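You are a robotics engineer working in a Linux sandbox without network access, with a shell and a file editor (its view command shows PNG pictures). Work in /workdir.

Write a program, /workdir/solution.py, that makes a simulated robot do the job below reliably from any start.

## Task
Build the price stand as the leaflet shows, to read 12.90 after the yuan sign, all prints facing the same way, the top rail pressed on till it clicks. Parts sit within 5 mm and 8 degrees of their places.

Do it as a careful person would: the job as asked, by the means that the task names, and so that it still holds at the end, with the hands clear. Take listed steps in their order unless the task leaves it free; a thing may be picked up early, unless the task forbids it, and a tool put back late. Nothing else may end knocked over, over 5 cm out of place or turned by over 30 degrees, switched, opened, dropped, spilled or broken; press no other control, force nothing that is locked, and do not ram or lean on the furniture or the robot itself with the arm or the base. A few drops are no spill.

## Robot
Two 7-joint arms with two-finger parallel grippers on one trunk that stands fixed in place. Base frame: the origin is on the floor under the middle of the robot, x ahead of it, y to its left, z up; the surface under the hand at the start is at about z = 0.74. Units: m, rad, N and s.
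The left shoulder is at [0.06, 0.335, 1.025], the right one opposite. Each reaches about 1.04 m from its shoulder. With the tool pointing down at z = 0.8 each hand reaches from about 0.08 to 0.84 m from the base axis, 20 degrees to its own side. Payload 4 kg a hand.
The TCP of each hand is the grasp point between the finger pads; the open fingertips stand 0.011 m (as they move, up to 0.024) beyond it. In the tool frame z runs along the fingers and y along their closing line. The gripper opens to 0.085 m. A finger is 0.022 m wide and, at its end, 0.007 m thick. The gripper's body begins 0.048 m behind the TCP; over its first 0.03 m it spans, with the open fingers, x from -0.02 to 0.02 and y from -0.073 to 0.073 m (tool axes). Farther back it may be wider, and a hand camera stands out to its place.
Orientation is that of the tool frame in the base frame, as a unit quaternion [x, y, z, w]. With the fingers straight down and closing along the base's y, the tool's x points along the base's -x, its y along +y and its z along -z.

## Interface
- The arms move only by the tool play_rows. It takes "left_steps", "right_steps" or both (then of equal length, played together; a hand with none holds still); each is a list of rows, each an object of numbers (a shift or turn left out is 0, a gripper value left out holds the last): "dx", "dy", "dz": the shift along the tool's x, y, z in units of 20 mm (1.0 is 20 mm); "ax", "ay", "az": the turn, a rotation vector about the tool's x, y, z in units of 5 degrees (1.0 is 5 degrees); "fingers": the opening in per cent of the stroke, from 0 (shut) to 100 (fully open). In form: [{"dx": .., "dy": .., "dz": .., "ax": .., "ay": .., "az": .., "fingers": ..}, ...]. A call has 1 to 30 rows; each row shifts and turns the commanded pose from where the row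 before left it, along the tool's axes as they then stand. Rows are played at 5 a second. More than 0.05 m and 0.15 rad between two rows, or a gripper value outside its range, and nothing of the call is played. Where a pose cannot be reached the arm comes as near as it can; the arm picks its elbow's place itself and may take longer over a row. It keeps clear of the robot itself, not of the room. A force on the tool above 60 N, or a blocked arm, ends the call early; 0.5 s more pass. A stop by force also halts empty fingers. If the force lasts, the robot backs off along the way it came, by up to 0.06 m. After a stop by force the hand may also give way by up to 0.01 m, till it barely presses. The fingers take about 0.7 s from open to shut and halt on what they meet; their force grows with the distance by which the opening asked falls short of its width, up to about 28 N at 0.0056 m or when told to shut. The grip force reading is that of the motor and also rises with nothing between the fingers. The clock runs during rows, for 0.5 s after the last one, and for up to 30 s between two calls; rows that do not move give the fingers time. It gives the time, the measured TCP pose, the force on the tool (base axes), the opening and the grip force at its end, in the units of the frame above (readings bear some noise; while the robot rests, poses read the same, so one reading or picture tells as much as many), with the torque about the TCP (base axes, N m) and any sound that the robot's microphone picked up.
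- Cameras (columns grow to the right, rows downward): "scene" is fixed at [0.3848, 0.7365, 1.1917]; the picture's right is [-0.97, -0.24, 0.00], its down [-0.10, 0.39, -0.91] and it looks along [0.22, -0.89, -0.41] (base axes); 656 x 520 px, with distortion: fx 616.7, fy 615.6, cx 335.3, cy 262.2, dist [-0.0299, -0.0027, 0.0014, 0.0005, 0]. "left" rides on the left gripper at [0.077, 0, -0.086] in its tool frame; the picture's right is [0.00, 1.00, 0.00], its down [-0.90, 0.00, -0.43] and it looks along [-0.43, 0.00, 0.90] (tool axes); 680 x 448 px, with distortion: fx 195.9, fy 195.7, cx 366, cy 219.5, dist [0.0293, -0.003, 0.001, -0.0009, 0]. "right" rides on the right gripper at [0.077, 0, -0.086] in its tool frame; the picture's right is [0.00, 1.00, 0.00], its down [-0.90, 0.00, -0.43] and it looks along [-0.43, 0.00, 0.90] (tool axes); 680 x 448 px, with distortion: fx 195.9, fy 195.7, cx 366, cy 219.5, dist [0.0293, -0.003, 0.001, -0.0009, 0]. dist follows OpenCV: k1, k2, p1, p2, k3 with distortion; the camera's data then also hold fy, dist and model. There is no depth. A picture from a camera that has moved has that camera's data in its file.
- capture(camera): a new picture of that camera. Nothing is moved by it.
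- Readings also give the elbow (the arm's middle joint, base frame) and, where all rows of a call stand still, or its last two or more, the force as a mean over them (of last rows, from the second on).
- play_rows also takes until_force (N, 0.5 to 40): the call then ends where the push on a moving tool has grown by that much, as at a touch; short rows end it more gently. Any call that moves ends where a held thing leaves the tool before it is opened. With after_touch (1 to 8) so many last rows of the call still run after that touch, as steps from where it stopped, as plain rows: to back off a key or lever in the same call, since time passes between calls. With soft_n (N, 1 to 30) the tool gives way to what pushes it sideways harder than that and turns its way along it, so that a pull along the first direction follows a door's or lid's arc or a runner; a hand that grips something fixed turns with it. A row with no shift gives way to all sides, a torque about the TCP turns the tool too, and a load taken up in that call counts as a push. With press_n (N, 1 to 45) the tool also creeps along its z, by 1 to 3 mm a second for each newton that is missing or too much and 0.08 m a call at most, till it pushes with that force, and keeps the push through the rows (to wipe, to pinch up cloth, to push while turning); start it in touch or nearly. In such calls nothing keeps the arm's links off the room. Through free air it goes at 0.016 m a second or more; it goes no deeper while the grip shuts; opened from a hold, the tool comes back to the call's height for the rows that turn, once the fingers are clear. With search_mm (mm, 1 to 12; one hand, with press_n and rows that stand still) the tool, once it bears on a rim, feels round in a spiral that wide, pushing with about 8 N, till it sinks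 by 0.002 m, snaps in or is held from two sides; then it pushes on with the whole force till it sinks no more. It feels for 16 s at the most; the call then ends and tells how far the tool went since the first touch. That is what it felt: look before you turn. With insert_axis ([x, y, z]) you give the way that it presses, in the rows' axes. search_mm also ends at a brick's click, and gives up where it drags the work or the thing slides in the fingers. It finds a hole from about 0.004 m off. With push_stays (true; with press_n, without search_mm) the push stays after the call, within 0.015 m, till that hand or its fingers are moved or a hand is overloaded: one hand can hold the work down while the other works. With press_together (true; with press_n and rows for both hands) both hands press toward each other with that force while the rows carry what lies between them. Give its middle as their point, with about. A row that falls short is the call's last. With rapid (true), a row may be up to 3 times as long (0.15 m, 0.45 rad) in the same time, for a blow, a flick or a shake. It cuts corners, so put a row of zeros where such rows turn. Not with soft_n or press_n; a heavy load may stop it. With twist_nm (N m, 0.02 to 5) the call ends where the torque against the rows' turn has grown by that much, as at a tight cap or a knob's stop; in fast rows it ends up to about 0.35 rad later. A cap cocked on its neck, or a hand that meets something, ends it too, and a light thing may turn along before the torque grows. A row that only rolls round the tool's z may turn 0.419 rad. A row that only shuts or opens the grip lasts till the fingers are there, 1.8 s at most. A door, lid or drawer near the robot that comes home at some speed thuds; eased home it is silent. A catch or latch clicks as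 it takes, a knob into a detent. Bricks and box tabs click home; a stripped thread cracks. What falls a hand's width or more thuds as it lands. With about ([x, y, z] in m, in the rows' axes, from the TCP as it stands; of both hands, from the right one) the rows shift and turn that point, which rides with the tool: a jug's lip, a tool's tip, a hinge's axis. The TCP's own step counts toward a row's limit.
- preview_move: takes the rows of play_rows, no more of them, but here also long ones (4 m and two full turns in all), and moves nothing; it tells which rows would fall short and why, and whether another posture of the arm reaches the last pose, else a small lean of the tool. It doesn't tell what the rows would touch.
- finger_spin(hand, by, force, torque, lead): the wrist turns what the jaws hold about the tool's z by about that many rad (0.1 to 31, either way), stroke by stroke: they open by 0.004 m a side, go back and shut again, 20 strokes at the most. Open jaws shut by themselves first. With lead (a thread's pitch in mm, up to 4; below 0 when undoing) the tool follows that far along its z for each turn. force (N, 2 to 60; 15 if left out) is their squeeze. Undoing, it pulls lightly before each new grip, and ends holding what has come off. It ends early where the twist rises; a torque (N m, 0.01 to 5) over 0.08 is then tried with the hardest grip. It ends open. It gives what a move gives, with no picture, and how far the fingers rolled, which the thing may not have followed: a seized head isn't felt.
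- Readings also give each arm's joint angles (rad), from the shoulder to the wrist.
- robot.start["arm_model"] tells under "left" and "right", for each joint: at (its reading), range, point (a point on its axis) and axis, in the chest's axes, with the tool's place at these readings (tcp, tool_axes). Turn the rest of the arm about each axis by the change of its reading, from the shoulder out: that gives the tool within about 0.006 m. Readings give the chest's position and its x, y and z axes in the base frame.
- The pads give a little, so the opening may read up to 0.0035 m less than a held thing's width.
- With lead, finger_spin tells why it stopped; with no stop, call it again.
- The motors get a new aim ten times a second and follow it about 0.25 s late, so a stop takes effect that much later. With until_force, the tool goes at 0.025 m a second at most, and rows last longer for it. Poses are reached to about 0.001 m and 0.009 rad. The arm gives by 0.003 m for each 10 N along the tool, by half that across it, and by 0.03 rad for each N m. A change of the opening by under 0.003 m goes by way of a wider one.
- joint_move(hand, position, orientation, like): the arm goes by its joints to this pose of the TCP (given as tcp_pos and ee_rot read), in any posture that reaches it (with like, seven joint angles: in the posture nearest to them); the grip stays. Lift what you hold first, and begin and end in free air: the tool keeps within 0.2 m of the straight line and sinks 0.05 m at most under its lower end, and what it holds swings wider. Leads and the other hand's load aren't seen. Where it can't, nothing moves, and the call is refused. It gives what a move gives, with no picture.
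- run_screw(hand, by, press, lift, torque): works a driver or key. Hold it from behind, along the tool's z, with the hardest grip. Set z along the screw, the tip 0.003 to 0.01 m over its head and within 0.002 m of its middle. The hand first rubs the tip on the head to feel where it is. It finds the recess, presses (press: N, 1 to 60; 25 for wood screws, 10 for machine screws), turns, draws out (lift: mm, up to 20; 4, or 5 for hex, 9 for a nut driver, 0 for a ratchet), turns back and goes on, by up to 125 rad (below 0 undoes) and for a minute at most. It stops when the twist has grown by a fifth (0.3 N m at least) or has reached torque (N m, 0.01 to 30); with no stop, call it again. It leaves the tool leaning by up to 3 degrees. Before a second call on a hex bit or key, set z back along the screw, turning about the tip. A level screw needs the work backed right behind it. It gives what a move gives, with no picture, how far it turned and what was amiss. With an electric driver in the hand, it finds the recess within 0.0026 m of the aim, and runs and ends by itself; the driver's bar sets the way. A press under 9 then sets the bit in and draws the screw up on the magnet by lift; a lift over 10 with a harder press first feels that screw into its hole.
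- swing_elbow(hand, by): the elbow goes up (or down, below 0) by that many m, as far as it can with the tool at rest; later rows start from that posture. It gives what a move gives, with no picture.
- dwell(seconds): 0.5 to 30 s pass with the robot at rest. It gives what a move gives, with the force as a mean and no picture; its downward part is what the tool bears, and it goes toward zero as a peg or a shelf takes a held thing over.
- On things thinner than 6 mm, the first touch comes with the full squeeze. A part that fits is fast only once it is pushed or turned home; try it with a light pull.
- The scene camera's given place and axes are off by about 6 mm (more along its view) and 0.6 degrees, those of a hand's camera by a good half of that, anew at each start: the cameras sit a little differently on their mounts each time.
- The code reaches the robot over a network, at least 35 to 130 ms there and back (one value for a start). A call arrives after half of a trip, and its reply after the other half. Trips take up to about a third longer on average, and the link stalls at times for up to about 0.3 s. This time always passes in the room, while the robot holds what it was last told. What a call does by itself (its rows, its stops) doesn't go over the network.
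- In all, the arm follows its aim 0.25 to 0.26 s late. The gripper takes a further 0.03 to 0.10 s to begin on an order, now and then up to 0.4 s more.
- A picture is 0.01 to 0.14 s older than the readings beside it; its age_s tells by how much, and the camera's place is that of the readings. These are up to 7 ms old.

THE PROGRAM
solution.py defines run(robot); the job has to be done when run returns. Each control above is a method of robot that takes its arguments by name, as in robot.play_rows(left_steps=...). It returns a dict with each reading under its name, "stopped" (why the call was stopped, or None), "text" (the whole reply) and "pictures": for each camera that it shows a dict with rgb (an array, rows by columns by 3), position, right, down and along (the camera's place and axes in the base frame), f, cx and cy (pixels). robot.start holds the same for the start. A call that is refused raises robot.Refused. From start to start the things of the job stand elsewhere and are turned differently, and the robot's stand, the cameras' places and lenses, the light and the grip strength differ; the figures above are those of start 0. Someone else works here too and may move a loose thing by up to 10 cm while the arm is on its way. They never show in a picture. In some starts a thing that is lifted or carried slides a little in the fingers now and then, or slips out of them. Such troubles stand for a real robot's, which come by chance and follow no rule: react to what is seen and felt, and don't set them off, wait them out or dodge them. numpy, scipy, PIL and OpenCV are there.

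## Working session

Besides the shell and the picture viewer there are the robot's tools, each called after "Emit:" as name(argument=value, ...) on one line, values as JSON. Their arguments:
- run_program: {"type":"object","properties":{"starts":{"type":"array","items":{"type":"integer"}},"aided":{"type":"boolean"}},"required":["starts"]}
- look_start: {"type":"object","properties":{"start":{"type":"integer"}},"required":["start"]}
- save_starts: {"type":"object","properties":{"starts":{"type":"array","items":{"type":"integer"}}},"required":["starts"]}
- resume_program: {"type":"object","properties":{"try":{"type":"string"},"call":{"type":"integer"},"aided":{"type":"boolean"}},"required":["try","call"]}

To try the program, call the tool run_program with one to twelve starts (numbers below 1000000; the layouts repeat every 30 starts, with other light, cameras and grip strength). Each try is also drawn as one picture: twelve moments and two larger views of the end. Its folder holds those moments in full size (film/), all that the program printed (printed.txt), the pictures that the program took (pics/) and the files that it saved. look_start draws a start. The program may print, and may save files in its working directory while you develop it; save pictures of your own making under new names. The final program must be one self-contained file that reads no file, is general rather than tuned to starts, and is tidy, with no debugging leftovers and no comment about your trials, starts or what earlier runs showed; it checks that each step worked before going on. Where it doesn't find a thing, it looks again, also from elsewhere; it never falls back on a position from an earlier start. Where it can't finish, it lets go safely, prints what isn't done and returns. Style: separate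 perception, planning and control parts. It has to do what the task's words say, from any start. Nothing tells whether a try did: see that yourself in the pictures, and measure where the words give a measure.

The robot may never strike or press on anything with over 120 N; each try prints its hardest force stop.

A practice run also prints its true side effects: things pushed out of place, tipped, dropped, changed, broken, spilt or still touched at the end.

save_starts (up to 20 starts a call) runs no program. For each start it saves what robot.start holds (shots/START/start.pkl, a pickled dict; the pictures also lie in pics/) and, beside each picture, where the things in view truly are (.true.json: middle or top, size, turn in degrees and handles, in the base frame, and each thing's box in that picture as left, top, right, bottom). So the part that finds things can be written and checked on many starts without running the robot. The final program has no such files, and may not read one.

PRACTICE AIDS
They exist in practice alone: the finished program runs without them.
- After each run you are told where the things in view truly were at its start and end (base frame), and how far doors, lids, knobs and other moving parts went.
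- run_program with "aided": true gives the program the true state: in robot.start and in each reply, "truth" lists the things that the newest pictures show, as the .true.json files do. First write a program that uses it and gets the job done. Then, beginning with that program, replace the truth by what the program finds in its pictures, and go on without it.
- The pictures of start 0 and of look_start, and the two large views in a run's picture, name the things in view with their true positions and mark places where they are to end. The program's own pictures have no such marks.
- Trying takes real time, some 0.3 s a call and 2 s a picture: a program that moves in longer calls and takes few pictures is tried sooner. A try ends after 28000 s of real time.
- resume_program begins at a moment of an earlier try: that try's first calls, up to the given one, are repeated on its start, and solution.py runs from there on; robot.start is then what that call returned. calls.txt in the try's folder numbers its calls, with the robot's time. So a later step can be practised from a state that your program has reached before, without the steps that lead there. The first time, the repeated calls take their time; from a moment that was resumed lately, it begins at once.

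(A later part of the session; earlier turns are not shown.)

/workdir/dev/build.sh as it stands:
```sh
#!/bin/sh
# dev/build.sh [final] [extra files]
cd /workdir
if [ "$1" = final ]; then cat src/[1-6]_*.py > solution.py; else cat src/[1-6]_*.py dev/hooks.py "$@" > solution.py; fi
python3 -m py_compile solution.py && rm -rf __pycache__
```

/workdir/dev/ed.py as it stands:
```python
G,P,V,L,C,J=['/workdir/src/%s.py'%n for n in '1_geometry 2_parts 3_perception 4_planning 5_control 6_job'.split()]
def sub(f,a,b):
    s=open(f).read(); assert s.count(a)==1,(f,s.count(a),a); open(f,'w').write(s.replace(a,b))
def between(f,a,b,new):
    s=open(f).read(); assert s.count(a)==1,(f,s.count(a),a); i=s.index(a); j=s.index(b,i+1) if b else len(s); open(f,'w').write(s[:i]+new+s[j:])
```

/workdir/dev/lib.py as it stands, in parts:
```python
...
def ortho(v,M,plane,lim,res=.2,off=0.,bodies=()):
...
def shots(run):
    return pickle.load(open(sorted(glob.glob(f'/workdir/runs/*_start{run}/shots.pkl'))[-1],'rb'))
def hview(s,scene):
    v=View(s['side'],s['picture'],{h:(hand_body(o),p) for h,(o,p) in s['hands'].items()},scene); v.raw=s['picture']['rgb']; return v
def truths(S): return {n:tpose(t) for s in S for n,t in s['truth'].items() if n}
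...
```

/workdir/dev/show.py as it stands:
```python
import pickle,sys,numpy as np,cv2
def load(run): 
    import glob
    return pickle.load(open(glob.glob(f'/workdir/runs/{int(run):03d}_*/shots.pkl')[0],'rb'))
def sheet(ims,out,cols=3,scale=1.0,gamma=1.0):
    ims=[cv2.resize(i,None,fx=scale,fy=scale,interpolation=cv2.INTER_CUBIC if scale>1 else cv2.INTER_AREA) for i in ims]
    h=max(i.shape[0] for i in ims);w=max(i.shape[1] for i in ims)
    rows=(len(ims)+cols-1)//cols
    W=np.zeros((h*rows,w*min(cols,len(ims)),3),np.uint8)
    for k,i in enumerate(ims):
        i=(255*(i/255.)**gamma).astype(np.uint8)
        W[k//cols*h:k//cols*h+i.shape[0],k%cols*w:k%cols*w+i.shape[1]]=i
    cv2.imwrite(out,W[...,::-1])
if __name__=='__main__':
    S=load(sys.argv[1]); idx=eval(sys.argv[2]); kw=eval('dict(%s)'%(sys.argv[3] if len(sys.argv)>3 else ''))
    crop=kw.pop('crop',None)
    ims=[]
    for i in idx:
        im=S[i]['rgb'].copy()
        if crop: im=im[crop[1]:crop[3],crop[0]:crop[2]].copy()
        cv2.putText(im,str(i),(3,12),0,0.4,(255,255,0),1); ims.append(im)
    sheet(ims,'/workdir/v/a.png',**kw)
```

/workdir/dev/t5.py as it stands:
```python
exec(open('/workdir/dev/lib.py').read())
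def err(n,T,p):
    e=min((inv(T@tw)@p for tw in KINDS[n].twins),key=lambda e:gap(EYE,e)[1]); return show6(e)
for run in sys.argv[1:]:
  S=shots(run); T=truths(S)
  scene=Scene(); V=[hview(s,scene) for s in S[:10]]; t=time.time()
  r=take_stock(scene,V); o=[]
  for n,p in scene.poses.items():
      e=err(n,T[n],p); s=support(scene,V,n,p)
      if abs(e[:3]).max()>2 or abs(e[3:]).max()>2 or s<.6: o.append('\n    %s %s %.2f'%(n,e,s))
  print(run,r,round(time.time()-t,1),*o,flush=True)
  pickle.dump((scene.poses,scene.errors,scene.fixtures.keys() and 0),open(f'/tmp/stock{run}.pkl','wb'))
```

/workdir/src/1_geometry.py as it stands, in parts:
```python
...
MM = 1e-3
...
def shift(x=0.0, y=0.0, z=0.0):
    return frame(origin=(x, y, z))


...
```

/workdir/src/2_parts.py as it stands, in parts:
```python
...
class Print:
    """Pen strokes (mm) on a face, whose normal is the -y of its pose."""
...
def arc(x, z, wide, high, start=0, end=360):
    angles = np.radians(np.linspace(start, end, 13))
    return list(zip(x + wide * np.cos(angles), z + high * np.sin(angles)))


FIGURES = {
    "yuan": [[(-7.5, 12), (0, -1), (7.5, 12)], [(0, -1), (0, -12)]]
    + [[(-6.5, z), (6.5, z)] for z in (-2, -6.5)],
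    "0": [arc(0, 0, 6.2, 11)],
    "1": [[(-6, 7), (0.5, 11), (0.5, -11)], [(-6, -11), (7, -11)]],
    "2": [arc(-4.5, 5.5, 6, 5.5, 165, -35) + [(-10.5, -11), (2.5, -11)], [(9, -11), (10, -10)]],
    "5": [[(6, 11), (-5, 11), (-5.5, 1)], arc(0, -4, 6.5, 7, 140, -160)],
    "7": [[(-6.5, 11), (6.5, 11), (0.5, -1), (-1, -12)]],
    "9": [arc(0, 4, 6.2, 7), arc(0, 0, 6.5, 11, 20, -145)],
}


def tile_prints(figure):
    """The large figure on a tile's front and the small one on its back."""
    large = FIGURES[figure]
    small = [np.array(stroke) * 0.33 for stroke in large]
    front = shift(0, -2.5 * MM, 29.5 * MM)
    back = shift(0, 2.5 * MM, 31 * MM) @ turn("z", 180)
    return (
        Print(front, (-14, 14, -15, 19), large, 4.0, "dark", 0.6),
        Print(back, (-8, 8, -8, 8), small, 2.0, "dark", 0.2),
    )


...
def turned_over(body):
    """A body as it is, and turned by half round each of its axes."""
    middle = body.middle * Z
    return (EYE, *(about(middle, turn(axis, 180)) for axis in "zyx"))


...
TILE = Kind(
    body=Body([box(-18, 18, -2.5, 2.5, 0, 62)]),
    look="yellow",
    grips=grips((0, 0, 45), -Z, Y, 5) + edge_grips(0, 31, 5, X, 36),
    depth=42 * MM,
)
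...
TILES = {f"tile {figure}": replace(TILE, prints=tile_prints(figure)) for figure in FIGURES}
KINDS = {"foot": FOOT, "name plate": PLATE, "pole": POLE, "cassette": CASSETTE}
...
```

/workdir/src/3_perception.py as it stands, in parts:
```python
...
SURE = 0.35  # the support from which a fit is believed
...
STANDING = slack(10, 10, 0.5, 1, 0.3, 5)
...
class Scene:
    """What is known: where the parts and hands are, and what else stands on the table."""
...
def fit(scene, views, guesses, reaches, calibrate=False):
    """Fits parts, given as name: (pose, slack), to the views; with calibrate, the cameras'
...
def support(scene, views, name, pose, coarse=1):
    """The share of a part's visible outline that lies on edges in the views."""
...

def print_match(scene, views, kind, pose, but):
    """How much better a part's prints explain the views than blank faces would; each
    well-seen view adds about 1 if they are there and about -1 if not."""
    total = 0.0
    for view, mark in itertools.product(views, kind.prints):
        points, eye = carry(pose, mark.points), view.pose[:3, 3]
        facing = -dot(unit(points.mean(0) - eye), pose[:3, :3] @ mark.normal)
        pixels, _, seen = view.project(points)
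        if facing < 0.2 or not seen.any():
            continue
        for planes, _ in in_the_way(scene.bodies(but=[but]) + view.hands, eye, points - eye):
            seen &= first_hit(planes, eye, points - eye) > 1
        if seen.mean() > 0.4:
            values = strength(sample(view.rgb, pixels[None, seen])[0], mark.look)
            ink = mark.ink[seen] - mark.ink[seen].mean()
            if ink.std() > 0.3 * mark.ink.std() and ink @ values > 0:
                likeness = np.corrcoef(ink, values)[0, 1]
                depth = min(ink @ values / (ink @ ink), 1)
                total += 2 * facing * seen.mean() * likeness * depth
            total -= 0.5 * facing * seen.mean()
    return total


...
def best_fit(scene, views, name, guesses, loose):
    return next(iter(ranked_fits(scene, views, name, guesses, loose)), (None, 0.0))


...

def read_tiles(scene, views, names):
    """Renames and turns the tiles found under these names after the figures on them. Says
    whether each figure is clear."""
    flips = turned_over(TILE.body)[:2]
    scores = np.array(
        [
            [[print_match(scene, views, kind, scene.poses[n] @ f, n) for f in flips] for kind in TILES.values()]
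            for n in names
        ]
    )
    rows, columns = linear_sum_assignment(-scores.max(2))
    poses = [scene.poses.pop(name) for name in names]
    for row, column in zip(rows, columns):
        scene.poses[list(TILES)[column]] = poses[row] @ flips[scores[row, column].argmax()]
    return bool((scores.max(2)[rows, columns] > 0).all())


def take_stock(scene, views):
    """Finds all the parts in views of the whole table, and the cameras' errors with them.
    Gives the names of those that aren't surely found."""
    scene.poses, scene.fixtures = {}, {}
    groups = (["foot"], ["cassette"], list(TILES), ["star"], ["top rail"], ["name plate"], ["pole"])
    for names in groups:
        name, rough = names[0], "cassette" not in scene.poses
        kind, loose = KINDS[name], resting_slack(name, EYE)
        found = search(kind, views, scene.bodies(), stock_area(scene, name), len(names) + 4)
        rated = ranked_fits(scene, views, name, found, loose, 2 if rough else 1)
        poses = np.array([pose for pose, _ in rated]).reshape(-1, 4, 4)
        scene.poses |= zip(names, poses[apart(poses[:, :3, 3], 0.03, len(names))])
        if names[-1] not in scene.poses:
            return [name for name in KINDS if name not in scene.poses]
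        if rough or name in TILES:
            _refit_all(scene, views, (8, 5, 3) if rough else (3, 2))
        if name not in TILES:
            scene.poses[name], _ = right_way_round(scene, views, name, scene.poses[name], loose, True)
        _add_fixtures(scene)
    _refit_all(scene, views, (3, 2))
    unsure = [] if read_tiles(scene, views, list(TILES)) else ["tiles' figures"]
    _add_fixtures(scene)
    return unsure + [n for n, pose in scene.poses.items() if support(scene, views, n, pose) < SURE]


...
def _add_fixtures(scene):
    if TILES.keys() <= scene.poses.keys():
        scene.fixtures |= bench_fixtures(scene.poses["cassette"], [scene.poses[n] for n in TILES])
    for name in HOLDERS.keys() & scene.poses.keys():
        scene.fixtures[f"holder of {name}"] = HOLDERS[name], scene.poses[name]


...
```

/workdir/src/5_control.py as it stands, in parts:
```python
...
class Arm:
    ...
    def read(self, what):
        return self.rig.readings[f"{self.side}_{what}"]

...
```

```bash
cd /workdir && cat > /tmp/a.py <<'E'
exec(open('/workdir/dev/lib.py').read())
ims=[]
for run in (224,217,222,212):
    S=shots(run); T=truths(S); scene=Scene(); V=[hview(s,scene) for s in S[:10]]
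    _,scene.errors,_=pickle.load(open(f'/tmp/stock{run}.pkl','rb')); scene.poses=dict(T); _add_fixtures(scene)
    for n in TILES: scene.poses[n]=best_fit(scene,V,n,[T[n]],STANDING)[0]
    sc=np.array([[[print_match(scene,V,k,scene.poses[n]@f,n) for k in TILES.values()] for f in turned_over(TILE.body)[:2]] for n in TILES])
    print(run); print(sc.reshape(7,-1).round(1))
    for i in (5,6): ims.append(np.hstack([ortho(V[i],scene.poses[n],'xz',(-20,20,10,50),.4,-2.5) for n in TILES]))
sheet(ims,'/workdir/v/a.png',cols=2)
E
python3 /tmp/a.py
```

```text
224
[[ 0.4 -0.3  0.2 -0.2 -0.1  0.1 -0.2  0.5  0.3  0.4  0.3  0.4  0.4  0.4]
 [ 0.1  2.8 -1.3 -1.3  1.5 -0.8  2.4 -1.4 -1.4 -1.4 -1.4 -1.4 -1.4 -1.4]
 [-0.2 -1.1  3.   0.1 -0.3  1.6 -0.5  1.4  1.3  1.5 -0.1  1.5  1.7  1.6]
 [-0.4 -0.5 -0.4  0.7 -0.4 -0.4 -0.6 -0.5 -0.6 -0.9 -0.9 -0.5 -0.5 -0.6]
 [-0.1  0.1 -0.4 -0.5  0.1 -0.5 -0.1 -0.5 -0.5 -0.6 -0.6 -0.5 -0.5 -0.5]
 [-0.2 -0.7 -0.4 -0.6 -0.6  0.5 -0.6  0.5  0.4  0.4  0.1  0.4  0.4  0.5]
 [ 0.2  0.6 -0.4 -0.5  0.6 -0.1  0.7 -0.6 -0.6 -0.6 -0.5 -0.6 -0.6 -0.6]]
217
[[ 0.9 -0.3  0.2 -0.3 -0.   0.5 -0.1  0.6  0.5  0.4  0.3  0.5  0.3  0.5]
 [ 0.5  4.  -1.5 -1.7  2.6 -1.   3.5 -1.8 -1.8 -1.8 -1.8 -1.8 -1.8 -1.8]
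 [-0.2 -1.3  3.8  0.9 -0.1  2.4 -0.6  1.9  1.8  2.2  0.3  2.   2.3  2.2]
 [-0.3 -0.4 -0.   2.1 -0.1  0.2 -0.6  0.1 -0.3 -0.9 -1.  -0.3 -0.2 -0.2]
 [ 0.   0.7 -0.3 -0.5  1.1 -0.5  0.4 -0.6 -0.6 -0.6 -0.6 -0.6 -0.6 -0.6]
 [-0.1 -0.8 -0.1 -0.5 -0.7  1.6 -0.6  0.5  0.3  0.3 -0.2  0.2  0.4  0.4]
 [ 0.3  1.4 -0.5 -0.7  1.4 -0.1  1.6 -0.9 -0.9 -0.9 -0.9 -0.9 -0.9 -0.9]]
222
[[ 0.4 -0.1  0.1 -0.1 -0.   0.2 -0.1  0.3  0.2  0.2  0.1  0.2  0.2  0.2]
 [ 0.   1.5 -0.5 -0.6  0.8 -0.4  1.2 -0.7 -0.7 -0.7 -0.7 -0.7 -0.7 -0.7]
 [ 0.1 -0.7  2.  -0.  -0.1  1.3 -0.3  0.9  0.8  0.9  0.   0.9  1.   1. ]
 [-0.2 -0.1  0.1  0.8 -0.   0.1 -0.2 -0.1 -0.1 -0.3 -0.3 -0.1 -0.1 -0.1]
 [-0.   0.2 -0.2 -0.2  0.4 -0.2  0.1 -0.3 -0.3 -0.3 -0.3 -0.3 -0.3 -0.3]
 [-0.1 -0.4 -0.2 -0.3 -0.3  0.6 -0.3  0.3  0.2  0.2 -0.   0.2  0.2  0.3]
 [ 0.   0.5 -0.2 -0.2  0.5 -0.   0.5 -0.3 -0.3 -0.3 -0.3 -0.3 -0.3 -0.3]]
212
[[ 0.8 -0.3  0.3 -0.3 -0.   0.6 -0.1  0.6  0.4  0.3  0.2  0.4  0.3  0.5]
 [ 0.4  3.8 -1.5 -1.6  2.4 -1.   3.4 -1.8 -1.8 -1.8 -1.8 -1.8 -1.8 -1.8]
 [-0.2 -1.4  4.6  1.4  0.1  2.7 -0.4  2.3  2.2  2.5  0.4  2.4  2.7  2.6]
 [-0.3 -0.3  0.3  2.2  0.   0.5 -0.5  0.2 -0.2 -0.8 -0.8 -0.3 -0.2 -0.1]
 [ 0.1  0.7 -0.2 -0.5  1.2 -0.4  0.6 -0.6 -0.6 -0.6 -0.6 -0.6 -0.6 -0.6]
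 [ 0.1 -0.8 -0.1 -0.4 -0.5  1.5 -0.5  0.6  0.4  0.4 -0.   0.4  0.4  0.5]
 [ 0.4  1.4 -0.6 -0.8  1.4 -0.   1.7 -0.9 -0.9 -0.9 -0.9 -0.9 -0.9 -0.9]]
```

View /workdir/v/a.png

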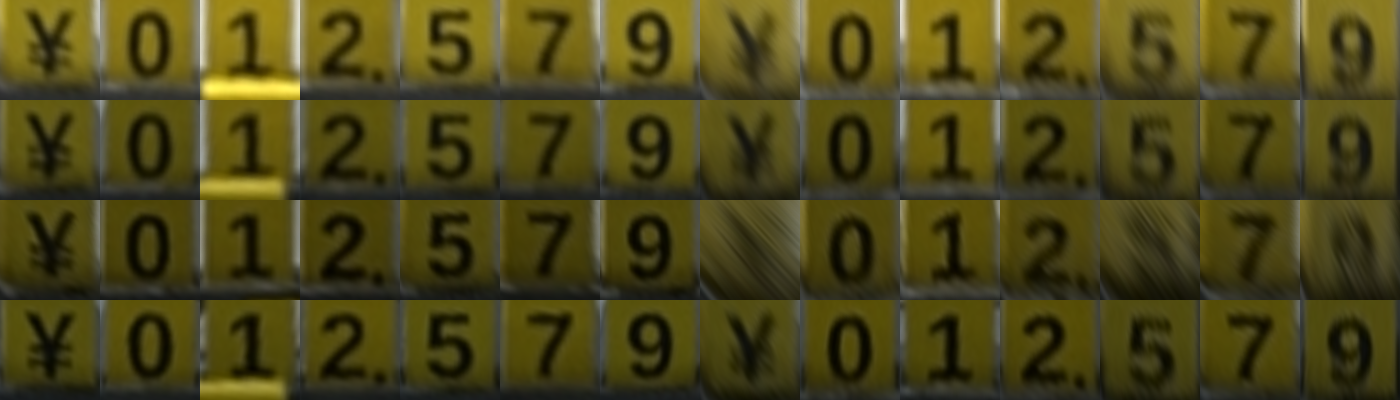

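```bash
cd /workdir && python3 - <<'E'
exec(open('/workdir/dev/ed.py').read())
sub(P,'''        Print(front, (-14, 14, -15, 19), large, 4.0, "dark", 0.6),
        Print(back, (-8, 8, -8, 8), small, 2.0, "dark", 0.2),
''','''        Print(front, (-14, 14, -15, 17), large, 4.0, "light", -0.6),
        Print(back, (-13, 13, -14, 14), small, 2.4, "light", -0.2),
''')
sub(V,'''                total += 2 * facing * seen.mean() * likeness * depth
            total -= 0.5 * facing * seen.mean()
''','''                total += 3 * facing * seen.mean() * likeness**2 * depth
            total -= 0.4 * facing * seen.mean()
''')
E
python3 /tmp/a.py
```

```text
224
[[ 0.3 -0.3  0.1 -0.2 -0.2 -0.  -0.3  0.3  0.2  0.2  0.2  0.3  0.2  0.3]
 [-0.4  3.1 -1.1 -1.1  1.  -1.   2.4 -1.1 -1.1 -1.1 -1.1 -1.1 -1.1 -1.1]
 [-0.7 -1.3  3.7 -0.3 -0.9  1.  -1.  -0.4 -0.4 -0.3 -0.9 -0.3 -0.2 -0.3]
 [-0.7 -0.6 -0.4  0.7 -0.6 -0.6 -0.7 -0.7 -0.7 -0.8 -0.8 -0.7 -0.7 -0.7]
 [-0.2 -0.1 -0.4 -0.4 -0.  -0.4 -0.2 -0.4 -0.4 -0.4 -0.4 -0.4 -0.4 -0.4]
 [-0.4 -0.6 -0.4 -0.5 -0.6  0.3 -0.6 -0.2 -0.2 -0.2 -0.3 -0.2 -0.2 -0.2]
 [-0.   0.5 -0.4 -0.5  0.4 -0.3  0.7 -0.4 -0.4 -0.4 -0.4 -0.4 -0.5 -0.4]]
217
[[ 1.  -0.4  0.1 -0.3 -0.2  0.2 -0.2  0.5  0.3  0.3  0.3  0.4  0.2  0.4]
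 [-0.2  5.2 -1.4 -1.5  2.2 -1.3  4.1 -1.5 -1.5 -1.5 -1.5 -1.5 -1.5 -1.5]
 [-0.9 -1.5  4.7  0.1 -0.8  1.5 -1.2 -0.1 -0.   0.2 -0.8  0.1  0.3  0.1]
 [-0.8 -0.7 -0.2  2.  -0.6 -0.3 -0.9 -0.9 -1.  -1.1 -1.1 -1.  -0.9 -1. ]
 [-0.2  0.5 -0.3 -0.5  1.1 -0.5  0.2 -0.5 -0.5 -0.5 -0.5 -0.5 -0.5 -0.5]
 [-0.4 -0.8 -0.2 -0.6 -0.7  1.5 -0.7 -0.3 -0.3 -0.3 -0.5 -0.3 -0.3 -0.3]
 [ 0.1  1.3 -0.6 -0.7  1.3 -0.3  1.8 -0.7 -0.7 -0.7 -0.7 -0.7 -0.7 -0.7]]
222
[[ 0.4 -0.2  0.  -0.2 -0.1  0.1 -0.1  0.2  0.1  0.1  0.1  0.2  0.1  0.2]
 [-0.2  1.8 -0.5 -0.5  0.6 -0.4  1.2 -0.5 -0.5 -0.5 -0.5 -0.5 -0.5 -0.5]
 [-0.3 -0.8  2.6 -0.2 -0.5  0.9 -0.6 -0.2 -0.2 -0.1 -0.6 -0.1 -0.  -0.1]
 [-0.3 -0.2  0.1  0.9 -0.2 -0.1 -0.3 -0.3 -0.4 -0.4 -0.4 -0.4 -0.3 -0.4]
 [-0.1  0.2 -0.2 -0.2  0.3 -0.2  0.  -0.2 -0.2 -0.2 -0.2 -0.2 -0.2 -0.2]
 [-0.2 -0.4 -0.2 -0.3 -0.3  0.6 -0.3 -0.1 -0.2 -0.2 -0.3 -0.2 -0.2 -0.1]
 [-0.   0.5 -0.2 -0.2  0.4 -0.1  0.6 -0.2 -0.2 -0.2 -0.2 -0.2 -0.2 -0.2]]
212
[[ 0.9 -0.4  0.1 -0.3 -0.2  0.4 -0.2  0.5  0.3  0.2  0.2  0.4  0.2  0.4]
 [-0.4  4.9 -1.4 -1.4  2.  -1.2  3.9 -1.4 -1.4 -1.4 -1.4 -1.4 -1.4 -1.4]
 [-0.8 -1.6  6.2  0.5 -0.7  2.  -1.  -0.   0.1  0.2 -0.8  0.2  0.4  0.2]
 [-0.8 -0.7 -0.1  2.2 -0.6 -0.2 -0.8 -0.9 -1.  -1.1 -1.1 -1.  -1.  -0.9]
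 [-0.1  0.5 -0.3 -0.5  1.2 -0.5  0.4 -0.5 -0.5 -0.5 -0.5 -0.5 -0.5 -0.5]
 [-0.3 -0.7 -0.3 -0.6 -0.6  1.5 -0.6 -0.2 -0.3 -0.3 -0.5 -0.3 -0.2 -0.2]
 [ 0.1  1.5 -0.6 -0.7  1.3 -0.3  2.  -0.7 -0.7 -0.7 -0.7 -0.7 -0.7 -0.7]]
```

```bash
cd /workdir && cat > /tmp/a.py <<'E'
exec(open('/workdir/dev/lib.py').read())
acc={n:0 for n in TILES}
for run in (217,212,210,239,220,213):
    S=shots(run); T=truths(S); scene=Scene(); V=[hview(s,scene) for s in S]
    _,scene.errors,_=pickle.load(open(f'/tmp/stock{run}.pkl','rb')); scene.poses=dict(T); _add_fixtures(scene)
    scene.poses|=fit(scene,V,{n:(p,STANDING*.3) for n,p in T.items()},(3,2),True)
    for n in TILES:
        for i in (5,): acc[n]=acc[n]+ortho(V[i],scene.poses[n],'xz',(-20,20,10,54),.15,-2.5).astype(float)
ims=[]
for n in TILES:
    im=(acc[n]/acc[n].max()*255).astype(np.uint8)
    for z in range(15,54,5): cv2.line(im,(0,int((54-z)/.15)),(12 if z!=30 else 30,int((54-z)/.15)),(255,255,255),1)
    for x in range(-15,20,5): cv2.line(im,(int((x+20)/.15),0),(int((x+20)/.15),12 if x else 30),(255,255,255),1)
    for st in FIGURES[n[5:]]:
        q=np.array(st); cv2.polylines(im,[np.c_[(q[:,0]+20)/.15,(54-29.5-q[:,1])/.15].astype(np.int32)],False,(0,255,255),1)
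    ims.append(im)
sheet(ims,'/workdir/v/a.png',cols=7)
E
python3 /tmp/a.py
```

```text
(no output)
```

View /workdir/v/a.png

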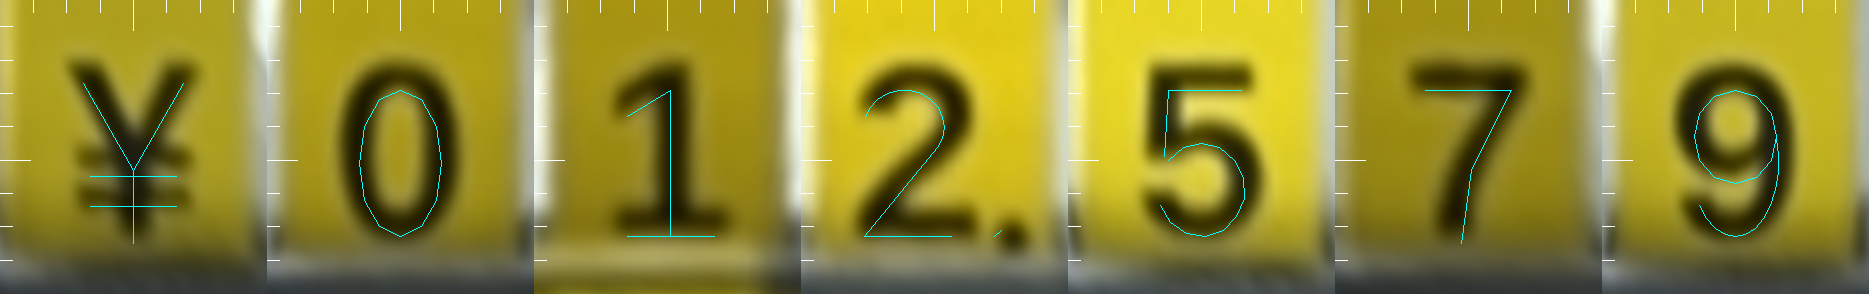

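```bash
cd /workdir && python3 - <<'E'
exec(open('/workdir/dev/ed.py').read())
between(P,'FIGURES = {','def tile_prints','''FIGURES = {
    "yuan": [[(-7.5, 12), (0, -1), (7.5, 12)], [(0, -1), (0, -11)]]
    + [[(-6.5, z), (6.5, z)] for z in (-1.2, -6.8)],
    "0": [arc(0, 0, 6.5, 11)],
    "1": [[(-6, 7), (1.2, 11.5), (1.2, -10.7)], [(-6, -10.7), (7.5, -10.7)]],
    "2": [arc(-3, 5.5, 6.2, 5.5, 165, -35) + [(-9.5, -10.7), (4.5, -10.7)], [(11, -13), (13, -13)]],
    "5": [[(6, 11), (-5.3, 11), (-6, 1)], arc(0, -4, 6.8, 7, 140, -160)],
    "7": [[(-6.5, 11), (7, 11), (0, -1), (-2.5, -11.5)]],
    "9": [arc(0, 4, 6.5, 7), arc(0, 0, 6.8, 11, 20, -145)],
}


''')
sub(P,'shift(0, -2.5 * MM, 29.5 * MM)','shift(0, -2.5 * MM, 31.5 * MM)')
sub(P,'(-14, 14, -15, 17), large','(-14, 14.5, -14, 15), large')
between(V,'def read_tiles','def take_stock','''def read_tiles(scene, views, names):
    """Renames and turns the tiles found under these names after the figures on them. Says
    whether every other reading is clearly worse."""
    poses = [[scene.poses[name] @ flip for flip in turned_over(TILE.body)[:2]] for name in names]
    scores = np.zeros((len(names), len(TILES), 2))
    for row, (column, kind), flip in itertools.product(range(7), enumerate(TILES.values()), (0, 1)):
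        scores[row, column, flip] = print_match(scene, views, kind, poses[row][flip], names[row])
    rows, columns = linear_sum_assignment(-scores.max(2))
    chosen = scores[rows, columns]
    for name, row, column in zip(names, rows, columns):
        scene.poses[list(TILES)[column]] = poses[row][chosen[row].argmax()]
    losses = chosen.max(1)[:, None] - scores.max(2)[:, columns]
    return min(np.ptp(chosen, axis=1).min(), (losses + losses.T + np.eye(len(names))).min()) > 0.25


''')
E
python3 - <<'E'
exec(open('/workdir/dev/ed.py').read())
between(V,'def read_tiles','def take_stock','''def read_tiles(scene, views):
    """Renames and turns the tiles after the figures on them. Says whether every other reading
    is clearly worse."""
    names, flips = list(TILES), turned_over(TILE.body)[:2]
    poses = np.array([scene.poses[name] @ flips for name in names])
    scores = np.zeros((len(names), len(names), 2))
    for row, column, flip in np.ndindex(scores.shape):
        kind, pose = TILES[names[column]], poses[row, flip]
        scores[row, column, flip] = print_match(scene, views, kind, pose, names[row])
    rows, columns = linear_sum_assignment(-scores.max(2))
    chosen = scores[rows, columns]
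    scene.poses |= zip([names[column] for column in columns], poses[rows, chosen.argmax(1)])
    losses = chosen.max(1)[:, None] - scores.max(2)[:, columns]
    return min(np.ptp(chosen, axis=1).min(), (losses + losses.T + np.eye(len(names))).min()) > 0.25


''')
sub(V,'read_tiles(scene, views, list(TILES))','read_tiles(scene, views)')
sub(V,'''    return unsure + [n for n, pose in scene.poses.items() if support(scene, views, n, pose) < SURE]
''','''    return unsure + [name for name in KINDS if not is_there(scene, views, name, scene.poses[name])]
''')
sub(V,'def print_match','''def is_there(scene, views, name, pose):
    """Whether enough of a part's outline is seen; the sides of light parts show faintly."""
    return support(scene, views, name, pose) > (0.4 if KINDS[name].look == "light" else 0.55)


def print_match''')
E
export OMP_NUM_THREADS=1; python3 dev/t5.py 224 222 > /tmp/o1 2>&1 & python3 dev/t5.py 217 237 >/tmp/o2 2>&1; wait; cat /tmp/o1 /tmp/o2; dev/build.sh
```

```text
224 [] 30.8 
    pole [0.4 0.5 0.2 0.7 0.1 2.2] 0.50
222 [] 21.8 
    top rail [ 1.6 -8.2  4.6 -0.2 -0.3  0.3] 0.65 
    pole [-0.8  1.   0.2  0.1 -0.   2.8] 0.57
217 ["tiles' figures", 'tile 1'] 32.4 
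    tile 0 [ 0.1  2.1 -0.1  0.1  0.   0.5] 0.86 
    tile 1 [  -0.5    9.6   -0.5   -0.8    0.  -155.9] 0.40 
    tile 2 [ 0.4  2.2 -0.1  0.1 -0.   0.7] 0.86 
    tile 5 [ 0.4  2.3 -0.1  0.2 -0.   0.6] 0.72 
    tile 7 [ 0.6  2.1 -0.2 -0.  -0.   0.5] 0.84 
    star [ 0.9  2.2  0.4 -0.9 -0.1 -0.3] 0.84 
    top rail [ 1.2 -2.1  0.2  0.3  0.1 -0.2] 0.91
237 [] 22.4 
    foot [ 0.4 -2.1  0.   0.  -0.1 -0.2] 0.75 
    tile yuan [ 2.2  0.9 -0.3  0.2 -0.   0.4] 0.78 
    tile 5 [ 2.2  0.9 -0.1 -0.1 -0.   0.9] 0.65 
    tile 9 [ 2.1  1.3 -0.2  0.3 -0.   0.9] 0.70 
    star [ 3.3  2.3  0.2 -0.1 -0.   0. ] 0.80 
    pole [-0.1  1.   0.2 -0.1  0.1  0.5] 0.52
```

Emit:
run_program(starts=[241,245], aided=true)

```text
start 241: the program ran to its end; ended at 103 s after 45 calls; force stops 0; side effects: none; picture: runs/018_start241/film.png
truly, at the start (base frame, m): price stand foot middle [0.625, 0.008, 0.766], turned -11.0 degrees; square pole middle [0.555, 0.17, 0.788], turned -90.0 degrees; figure cassette middle [0.74, 0.26, 0.796], turned -90.0 degrees; yuan sign tile middle [0.55, -0.26, 0.777], turned -90.0 degrees; figure one tile middle [0.7, -0.14, 0.777], turned -90.0 degrees; figure two tile middle [0.625, -0.2, 0.777], turned -90.0 degrees; figure nine tile middle [0.55, -0.14, 0.777], turned -90.0 degrees; figure nought tile middle [0.625, -0.14, 0.777], turned -90.0 degrees; sale star middle [0.701, -0.245, 0.784], turned -90.0 degrees; name plate middle [0.555, 0.29, 0.764], turned -90.0 degrees; top rail middle [0.633, 0.303, 0.758], turned -73.0 degrees; figure five tile middle [0.55, -0.2, 0.777], turned -90.0 degrees; figure seven tile middle [0.625, -0.26, 0.777], turned -90.0 degrees; cup price ticket middle [0.645, 0.46, 0.767],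 turned -180.0 degrees; shelf divider middle [0.665, 0.505, 0.791], turned 0.0 degrees
truly, at the end (base frame, m): price stand foot middle [0.453, 0.009, 0.766], turned -10.0 degrees; square pole middle [0.555, 0.17, 0.788], turned -90.0 degrees; figure cassette middle [0.74, 0.26, 0.796], turned -90.0 degrees; yuan sign tile middle [0.55, -0.26, 0.777], turned -90.0 degrees; figure one tile middle [0.7, -0.14, 0.777], turned -90.0 degrees; figure two tile middle [0.625, -0.2, 0.777], turned -90.0 degrees; figure nine tile middle [0.55, -0.14, 0.777], turned -90.0 degrees; figure nought tile middle [0.625, -0.14, 0.777], turned -90.0 degrees; sale star middle [0.701, -0.245, 0.784], turned -90.0 degrees; name plate middle [0.555, 0.29, 0.764], turned -90.0 degrees; top rail middle [0.633, 0.303, 0.758], turned -73.0 degrees; figure five tile middle [0.55, -0.2, 0.777], turned -90.0 degrees; figure seven tile middle [0.625, -0.26, 0.777], turned -90.0 degrees
^^^^^^^^^^^^^^^^^^^^^^^^^^^^^^^
  File "solution.py", line 675, in search
    states = seed_states(field, solid, area, FLOORS if fallen else kind.floors, rng)
  File "solution.py", line 699, in seed_states
    picks = rng.choice(tries, count, p=values / values.sum())
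  File "numpy/random/_generator.pyx", line 887, in numpy.random._generator.Generator.choice
ValueError: a and p must have same size

start 245: the program ran to its end; ended at 385 s after 229 calls; force stops 0; side effects: pressed on wallx- with the arm or base; picture: runs/018_start245/film.png
truly, at the start (base frame, m): price stand foot middle [0.576, -0.038, 0.766], turned 97.0 degrees; square pole middle [0.555, 0.12, 0.788], turned -90.0 degrees; figure cassette middle [0.74, 0.21, 0.796], turned -90.0 degrees; yuan sign tile middle [0.55, -0.31, 0.777], turned -90.0 degrees; figure one tile middle [0.7, -0.19, 0.777], turned -90.0 degrees; figure two tile middle [0.625, -0.25, 0.777], turned -90.0 degrees; figure nine tile middle [0.55, -0.19, 0.777], turned -90.0 degrees; figure nought tile middle [0.625, -0.19, 0.777], turned -90.0 degrees; sale star middle [0.701, -0.295, 0.784], turned -90.0 degrees; name plate middle [0.555, 0.24, 0.764], turned -90.0 degrees; top rail middle [0.637, 0.209, 0.758], turned -94.0 degrees; figure five tile middle [0.55, -0.25, 0.777], turned -90.0 degrees; figure seven tile middle [0.625, -0.31, 0.777], turned -90.0 degrees; cup price ticket middle [0.645, 0.41, 0.767], turned -180.0 degrees; shelf divider middle [0.665, 0.455, 0.791], turned 0.0 degrees
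truly, at the end (base frame, m): price stand foot middle [0.465, -0.032, 0.766], turned 97.0 degrees; square pole middle [0.555, 0.12, 0.788], turned -90.0 degrees; figure cassette middle [0.74, 0.21, 0.796], turned -90.0 degrees; yuan sign tile middle [0.55, -0.31, 0.777], turned -90.0 degrees; figure one tile middle [0.7, -0.19, 0.777], turned -90.0 degrees; figure two tile middle [0.625, -0.25, 0.777], turned -90.0 degrees; figure nine tile middle [0.55, -0.19, 0.777], turned -90.0 degrees; figure nought tile middle [0.625, -0.19, 0.777], turned -90.0 degrees; sale star middle [0.701, -0.295, 0.784], turned -90.0 degrees; name plate middle [0.51, -0.027, 0.776], turned 97.0 degrees; top rail middle [0.637, 0.209, 0.758], turned -94.0 degrees; figure five tile middle [0.55, -0.25, 0.777], turned -90.0 degrees; figure seven tile middle [0.625, -0.31, 0.777], turned -90.0 degrees; cup price ticket middle [0.645, 0.41, 0.767], turned -180.0 degrees; shelf divider middle [0.665, 0.455, 0.791], turned 0.0 degrees; green paper cup middle [0.555, 0.577, 0.765], turned -105.0 degrees
Stopped (name plate: the left arm fell short). Not done: name plate, pole, cassette, tile yuan, tile 1, tile 2, tile 9, tile 0, top rail, star.
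```

```bash
cd /workdir && cut -c1-220 runs/018_start241/log.txt | sed -n '14,80p' | head -50; echo; cut -c1-250 runs/018_start245/log.txt | sed -n '30,130p'
```

```text
  46.7    go right [470. -80. 950.  25.   0. -90.] j67 [47. 71.] plan [ 0.48 51.85 91.84] elbow y -0.3717
  46.7  way round foot [6, 7, 8, 9] (625.4 9.5 739.2|-0.1 -0.0 -11.1) lead 4.5 sup 0.83
  46.7  way round cassette [6, 7, 8, 9] (741.3 262.1 746.9|0.5 0.2 -89.9) lead 2.8 sup 0.91
  46.7  way round star [6, 7, 8, 9] (700.8 -244.4 746.6|-1.4 -0.0 -90.1) lead 5.2 sup 0.82
  46.7  way round top rail [6, 7, 8, 9] (634.3 305.3 745.8|-0.2 -0.1 106.9) lead inf sup 0.89
  46.7  way round name plate [6, 7, 8, 9] (556.0 292.2 746.2|1.2 0.1 -90.1) lead 0.6 sup 0.67
  46.7  way round pole [6, 7, 8, 9] (745.9 272.6 746.0|0.0 0.0 107.2) lead inf sup 0.39
  46.7  stock [] (0.2 0.0 0.6|0.0 0.0 -0.0) (-0.2 -2.2 -7.3|0.3 -0.3 0.1) (-0.3 -0.0 2.2|-0.0 -0.0 0.0) (0.0 -3.6 0.9|-0.3 -0.2 0.2)
  46.7      foot (625.3 9.5 739.6|-0.0 -0.0 -11.1) 0.81 ERR [ 0.3  1.5 -0.4] -0.1
  46.7      cassette (741.0 261.7 746.9|0.5 0.0 -90.0) 0.91 ERR [0.6 1.7 0.4] -0.0
  46.7      tile yuan (550.1 -258.5 746.0|0.2 0.0 -90.1) 0.77 ERR [-0.   1.5  0. ] -0.1
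  46.7      tile 0 (625.4 -138.9 745.8|-0.0 0.0 -89.6) 0.80 ERR [ 0.4  1.1 -0.2] 0.4
  46.7      tile 1 (700.4 -139.0 745.5|0.2 0.0 -89.9) 0.84 ERR [ 0.3  1.  -0.5] 0.1
  46.7      tile 2 (625.5 -199.1 745.7|0.0 -0.0 -89.7) 0.82 ERR [ 0.5  0.9 -0.3] 0.3
  46.7      tile 5 (549.4 -198.7 746.3|-0.6 0.0 -90.0) 0.71 ERR [-0.2  1.3  0.3] -0.0
  46.7      tile 7 (625.1 -259.0 745.8|-0.1 0.0 -89.8) 0.81 ERR [ 0.2  1.  -0.2] 0.2
  46.7      tile 9 (550.3 -138.4 746.4|0.1 0.1 -89.6) 0.72 ERR [0.2 1.6 0.4] 0.4
  46.7      star (700.9 -244.5 746.3|-1.3 -0.0 -90.1) 0.86 ERR [0.7 0.5 0.4] -0.1
  46.7      top rail (634.2 305.2 745.9|-0.3 -0.0 106.9) 0.90 ERR [ 1.2  2.2 -0.1] 179.9
  46.7      name plate (555.5 292.1 746.0|0.3 0.1 -90.1) 0.74 ERR [0.4 2.1 0. ] -0.1
  46.7      pole (745.6 272.6 746.0|-0.0 0.0 109.0) 0.41 ERR [190.6 102.6   0.5] -161.0
  46.7  do_step  foot
  46.7    take_hold  foot 
  82.0      go left [ 628.   21.  826.   -0.   -0. -101.] j67 [  69. -103.] plan [   0.66   68.64 -107.81] elbow y 0.1428
  82.0      confirm foot [10] sup 0.90 moved (0.3 -0.9 0.2|-0.0 0.0 0.0) ERR [ 0.4  0.6 -0.3] -0.1
  82.0      close_on left foot grasp(left w28 o48 (0.0 12.0 46.6|180.0 0.0 90.0))
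  88.8        . play_ left {'until_force': 5} [628.1  20.5 785. ] 0.0485 [-0.1, -0.3, -0.5]  []
  97.7    . play_ left {'until_force': 28} [494.7  21.  785. ] 0.0283 [14.1, 1.4, 0.1]  []
  99.9    . play_ left {'until_force': 28} [454.9  20.3 785.3] 0.0281 [11.9, 2.2, 1.4]  []
  99.9    let_go left 0.020
 102.7    study  foot (453.2 8.5 740.0|0.1 -0.6 -10.3)
 102.7      NO WAY right [443.  14. 897. -10. -17. -30.]
 102.7      NO WAY left [ 360.  330. 1000.    0.   -0.   90.]
 102.7      NO WAY right [460.  31. 896. -17. -10. -30.]
 102.7      NO WAY left [ 360.  330. 1000.    0.   -0.   90.]
 102.7      NO WAY right [470.  25. 896. -20.  -0. -60.]
 102.7      NO WAY left [ 360.  330. 1000.    0.   -0.   90.]
 102.7      NO WAY right [447.  31. 896. -10. -17.   0.]
 102.7      NO WAY left [ 360.  330. 1000.    0.   -0.   90.]
 102.7      NO WAY right [447.  19. 897. -17. -10. -60.]
 102.7      NO WAY left [ 360.  330. 1000.    0.   -0.   90.]
 102.7      NO WAY right [ 424.  -86.  853.   40.    0. -150.]
 102.7      NO WAY left [ 360.  330. 1000.    0.   -0.   90.]
 102.7      NO WAY right [441.   8. 897.  -0. -20.   0.]
 102.7      NO WAY left [ 360.  330. 1000.    0.   -0.   90.]
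 102.7      NO WAY right [482.  36. 892. -20.  -0. -30.]
 102.7      NO WAY left [ 360.  330. 1000.    0.   -0.   90.]
 102.7      NO WAY right [443.  14. 897. -10. -17. -30.]
 102.7      NO WAY left [ 360.  330. 1000.    0.   -0.   90.]
 102.7      NO WAY right [460.  31. 896. -17. -10. -30.]

  45.7      tile 9 (546.4 -191.0 746.4|-0.8 0.0 -89.6) 0.72 ERR [-3.1 -1.   0.4] 0.4
  45.7      star (697.9 -297.4 746.2|-1.5 -0.1 -90.4) 0.86 ERR [-2.1 -2.4  0.3] -0.4
  45.7      top rail (635.6 208.2 746.5|0.9 -0.0 85.5) 0.89 ERR [-1.2 -0.8  0.5] 179.5
  45.7      name plate (553.8 240.6 746.1|0.3 0.0 -90.1) 0.77 ERR [-1.3  0.6  0.1] -0.1
  45.7      pole (553.5 120.1 746.0|-0.2 0.1 87.9) 0.52 ERR [-1.7  0.1  0.5] 177.9
  45.7  do_step  foot
  45.7    take_hold  foot 
  80.2      go right [562. -40. 826.   0.  -0.  97.] j67 [ 60. -99.] plan [   0.59   57.84 -113.73] elbow y -0.1166
  80.2      confirm foot [10] sup 0.90 moved (-0.0 0.4 0.2|-0.0 -0.0 0.0) ERR [-2.8 -0.6  0. ] -0.3
  80.2      close_on right foot grasp(right w28 o48 (0.0 12.0 46.6|180.0 0.0 180.0))
  86.0        . play_ right {'until_force': 5} [560.9 -38.8 786. ] 0.0486 [-0.3, -0.2, 0.0]  []
  92.7    . play_ right {'until_force': 28} [451.6 -32.7 786.9] 0.0283 [11.0, -1.9, -0.3]  []
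  92.7    let_go right 0.020
  95.3    study  foot (464.1 -32.5 740.3|-0.6 0.5 97.1)
  97.6      go right [481. -48. 896.  20.  -0.  60.] j67 [  52. -112.] plan [   0.49   45.48 -125.57] elbow y -0.1972
 105.3      go right [350.  14. 815. -28. -48. 180.] j67 [  58. -115.] plan [   0.48   67.84 -123.16] elbow y 0.0118
 109.4      go right [ 474.  -26.  898.  -10.   17. -150.] j67 [ 90. -12.] plan [ 0.64 90.64 -5.25] elbow y -0.1794
 109.4      way round foot [11, 12, 13] (462.9 -33.6 740.3|-0.6 0.5 97.1) lead 0.5 sup 0.64
 109.4  do_step  name plate
 109.4    take_hold  name plate
 113.5      . play_ right {} [ 439.1 -200.   937.9] 0.0848 [0.1, 3.3, 3.5]  ['the right upper arm leant on something, up to 179 N', 'stopped in row 11 (right hand): the arm was blocked (upper arm on something outside); the commanded pose is now the m
 113.5      go FAILED right (449.8 -248.9 931.8|-112.8 -28.0 11.2) at (439.1 -200.0 937.9|-124.7 -26.3 21.7) [-0.871, 0.86, -0.859, 1.894, -0.487, 0.944, 1.114]
 113.5      SETBACK the right arm was stopped: stopped in row 11 (right hand): the arm was blocked (upper arm on something outside); the commanded pose is now the measured one
 115.0    . dwell right {} [ 439.4 -199.8  937.6] 0.0848 [0.4, -0.8, 0.0]  ['the right upper arm leant on something, up to 42 N']
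 115.0    reset right
 116.2      . play_ right {} [ 439.7 -201.9  979.4] 0.0854 [0.3, -0.6, 0.0]  ['the right upper arm leant on something, up to 13 N']
 118.7    take_hold  name plate
 123.2      . swing right {} [ 422.6 -273.1  952.6] 0.0848 [0.3, 0.3, -0.2] [0.234, -0.439, 1.3908] ['right hand out of reach, approached as far as the arm can: row 1']
 125.6      . swing right {} [ 450.3 -250.2  931.1] 0.0848 [0.8, 0.6, 0.2] [0.3136, -0.5038, 1.3147] ['right hand out of reach, approached as far as the arm can: row 1']
 125.6      go right [ 450. -249.  932.   70.    0. -150.] j67 [80. 94.] plan [ 0.44 83.54 96.71] elbow y -0.5038
 131.7      go left [553. 241. 825.   0.  -0. -90.] j67 [ 47. -95.] plan [   0.51   46.97 -100.84] elbow y 0.2633
 131.7      confirm name plate [14] sup 0.89 moved (-0.3 -0.4 0.0|-0.0 -0.0 -0.1) ERR [-1.7  0.9  0.1] -0.3
 131.7      close_on left name plate grasp(left w4 o24 (0.0 0.0 39.3|180.0 0.0 180.0))
 135.7        . play_ left {'until_force': 5} [553.1 240.7 785.1] 0.0237 [0.8, -0.4, -0.2]  []
 138.4    load name plate [15] sup 0.79 slid (0.4 -0.1 -2.8|-0.4 2.1 -0.3) ERR [-1.9 -0.4 -2.5] -0.5 off seat 
 138.4    insert  left
 146.2      go left [504. -30. 828.   2.   0.  97.] j67 [64. 21.] plan [ 0.59 58.86 41.8 ] elbow y 0.214
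 146.2      confirm foot [16, 17] sup 0.85 moved (0.9 -1.3 0.3|-0.0 -0.0 -0.0) ERR [-2.2  0.7  0.6] 0.1
 146.2      load name plate [16, 17] sup 0.68 slid (-0.3 -0.1 3.3|-0.2 -3.1 -0.2) ERR [-1.  -0.4  0.5] -0.0 off seat (-1.6 1.3 32.4|0.1 -2.6 -0.1)
 149.7      confirm foot [18, 19] sup 0.87 moved (0.0 0.2 0.2|-0.0 -0.0 -0.0) ERR [-2.4  0.7  0.8] 0.1
 149.7      load name plate [18, 19] sup 0.76 slid (-0.3 -0.1 1.1|-0.1 1.1 -0.1) ERR [-1.  -0.5  1.7] -0.9 off seat (0.1 -0.1 12.5|-0.2 1.2 0.1)
 150.8      confirm foot [20, 21] sup 0.86 moved (-0.2 0.1 0.0|-0.0 -0.0 0.0) ERR [-2.5  0.5  0.8] 0.1
 150.8      load name plate [20, 21] sup 0.74 slid (-0.2 -0.1 -0.1|-0.1 0.2 -0.0) ERR [-1.  -0.6  1.6] -0.9 off seat (-0.5 -0.2 11.3|-0.4 0.2 -0.0)
 152.7      . play_ left {'until_force': 4} [506.5 -26.6 804.7] 0.0041 [2.9, -0.3, -0.7]  []
 171.0      . play_ left {'press_n': 5.0, 'search_mm': 4} [506.5 -27.2 797. ] 0.0045 [0.8, 0.2, 3.5]  ['the left tool went since the first touch: [0.0, 0.0003, -0.0009]']
 173.6      . play_ left {'press_n': 5.0} [506.5 -27.2 797. ] 0.0045 [0.1, -0.1, 4.9]  []
 173.6      load name plate [22, 23] sup 0.57 slid (-0.4 -0.0 0.5|0.3 -0.9 -1.5) ERR [-0.9 -0.9  2.1] -1.0 off seat (-0.6 -2.2 0.8|-0.8 -1.1 -0.1)
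 173.6      let_go left
 176.7      confirm name plate [24, 25] sup 0.77 moved (0.7 -0.3 -0.7|0.6 0.1 0.2) ERR [-0.4 -0.1  1.4] 0.2
 176.7    tamp  name plate 15.000
 178.4      go left [507. -27. 840.   0.   0.  97.] j67 [63. 22.] plan [ 0.59 58.67 43.82] elbow y 0.2175
 181.5      . play_ left {'until_force': 3} [507.2 -27.  820.6] 0.0002 [0.6, 0.4, 0.3]  []
 185.0      . play_ left {'press_n': 15.0} [510.6 -27.4 819.5] 0.0002 [0.2, 3.3, 15.0]  []
 186.2      confirm name plate [26, 27] sup 0.80 moved (-0.3 -2.0 -0.2|1.4 -0.3 0.1) ERR [ 0.1 -0.2  1.1] 0.3
 186.2    take_hold  name plate
 188.0      go left [511. -28. 838.   1.   1.  97.] j67 [64. 24.] plan [ 0.6  60.54 43.75] elbow y 0.2138
 188.0      confirm name plate [28] sup 0.79 moved (-0.2 -0.2 0.0|0.0 -0.0 -0.1) ERR [ 0.4 -0.3  1.1] 0.1
 188.0      close_on left name plate grasp(left w4 o24 (0.0 0.0 39.3|180.0 0.0 180.0))
 194.9        . play_ left {'until_force': 5} [511.  -27.2 798.7] 0.0242 [0.0, -0.2, -0.9]  []
 197.4    load name plate [29] sup 0.77 slid (-0.7 0.2 3.0|-0.2 0.1 -0.9) ERR [-1.2 -1.1  4.6] -0.5 off seat 
 197.4    insert  left
 199.3      go left [505. -26. 824.  -0.  -0.  98.] j67 [60. 23.] plan [ 0.58 55.26 42.89] elbow y 0.2154
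 199.3      confirm foot [30, 31] sup 0.87 moved (0.4 -0.1 -0.1|-0.0 -0.0 -0.1) ERR [-2.4  0.9  0.8] 0.0
 199.3      load name plate [30, 31] sup 0.73 slid (0.6 -0.3 -0.2|-0.2 -2.9 0.3) ERR [-0.5 -1.5  3.7] -0.7 off seat (-0.0 -0.5 28.5|0.2 -2.9 0.2)
 204.8      confirm foot [32, 33] sup 0.86 moved (-0.2 -0.2 0.2|-0.0 -0.0 0.1) ERR [-2.3  0.7  0.9] 0.1
 204.8      load name plate [32, 33] sup 0.64 slid (-0.7 -0.4 -1.7|-0.7 3.6 -0.4) ERR [-0.8 -0.3  2.2] -0.5 off seat (-0.6 -1.3 8.9|-0.8 3.5 -0.6)
 210.0      confirm foot [34, 35] sup 0.88 moved (0.4 1.1 -0.2|-0.0 -0.0 0.3) ERR [-2.4 -0.1  0.7] -0.6
 210.0      load name plate [34, 35] sup 0.71 slid (0.8 0.4 -0.9|-0.0 -0.9 -0.1) ERR [-0.6  0.5  1.4] -0.9 off seat (0.0 -1.5 10.3|-0.2 -0.7 -0.3)
 212.1      confirm foot [36, 37] sup 0.87 moved (-0.1 -0.6 0.2|-0.0 -0.0 -0.0) ERR [-1.8 -0.1  0.9] -0.6
 212.1      load name plate [36, 37] sup 0.71 slid (-0.2 -0.3 -0.2|0.2 -0.9 0.3) ERR [-0.5 -0.   0.8] -1.1 off seat (-0.2 0.2 10.4|0.3 -1.0 0.5)
 216.0      . play_ left {'until_force': 4} [506.1 -25.1 803.3] 0.0041 [2.9, -1.2, -0.7]  []
 218.6      . play_ left {'press_n': 5.0} [506.3 -26.1 799.1] 0.0041 [2.3, -0.5, 3.3]  []
 218.6      load name plate [38, 39] sup 0.57 slid (-3.5 -0.0 -1.5|-0.2 5.5 -0.2) ERR [-0.3 -2.5 -0.9] -1.1 off seat (-3.5 -1.9 -1.2|-0.5 4.3 -0.5)
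 218.6      let_go left
 221.4      confirm name plate [40, 41] sup 0.66 moved (0.1 -0.1 -1.0|0.1 -0.1 0.3) ERR [-0.2 -2.5 -0.9] -0.8
 221.4    tamp  name plate 25.000
 223.2      go left [506. -27. 837.   0.   0.  97.] j67 [63. 23.] plan [ 0.59 58.25 43.77] elbow y 0.2169
 229.2      . play_ left {'until_force': 3} [506.  -27.9 820.5] 0.0001 [0.1, 0.5, 0.9]  []
 232.8      . play_ left {'press_n': 25.0} [510.8 -28.  819.3] 0.0001 [0.6, 5.6, 23.9]  []
 234.0      SETBACK the left arm fell short
 235.5    reset left
 241.5    tamp  name plate 30.000
 244.7      go left [506. -27. 839.   0.   0.  97.] j67 [61. 32.] plan [ 0.59 58.5  43.77] elbow y 0.1899
 250.0      . play_ left {'until_force': 3} [506.3 -27.1 820.6] 0.0001 [-0.9, 0.7, 0.2]  []
 253.6      . play_ left {'press_n': 30.0} [512.  -26.9 818.9] 0.0001 [-0.1, 5.6, 30.1]  []
 254.8      SETBACK the left arm fell short
 256.3    reset left
 261.9    tamp  name plate 35.000
 265.1      go left [506. -27. 839.   0.   0.  97.] j67 [60. 31.] plan [ 0.59 58.45 43.77] elbow y 0.1923
 268.4      . play_ left {'until_force': 3} [506.9 -27.4 820.5] 0.0001 [-0.3, 0.9, 0.6]  []
 271.9      . play_ left {'press_n': 35.0} [513.2 -27.1 818.7] 0.0001 [-0.8, 7.1, 36.1]  []
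 273.1      SETBACK the left arm fell short
 274.7    reset left
 280.5    tamp  name plate 35
 283.9      go left [506. -27. 839.   0.   0.  97.] j67 [60. 31.] plan [ 0.59 58.42 43.77] elbow y 0.1929
 287.2      . play_ left {'until_force': 3} [506.9 -27.5 820.6] 0.0001 [0.4, 0.2, 0.8]  []
 290.8      . play_ left {'press_n': 35} [512.7 -26.9 818.7] 0.0001 [0.3, 8.1, 36.0]  []
 291.9      SETBACK the left arm fell short
 293.5    reset left
 299.2    tamp  name plate 35
 302.3      go left [506. -27. 839.   0.   0.  97.] j67 [60. 31.] plan [ 0.59 58.42 43.77] elbow y 0.1912
```

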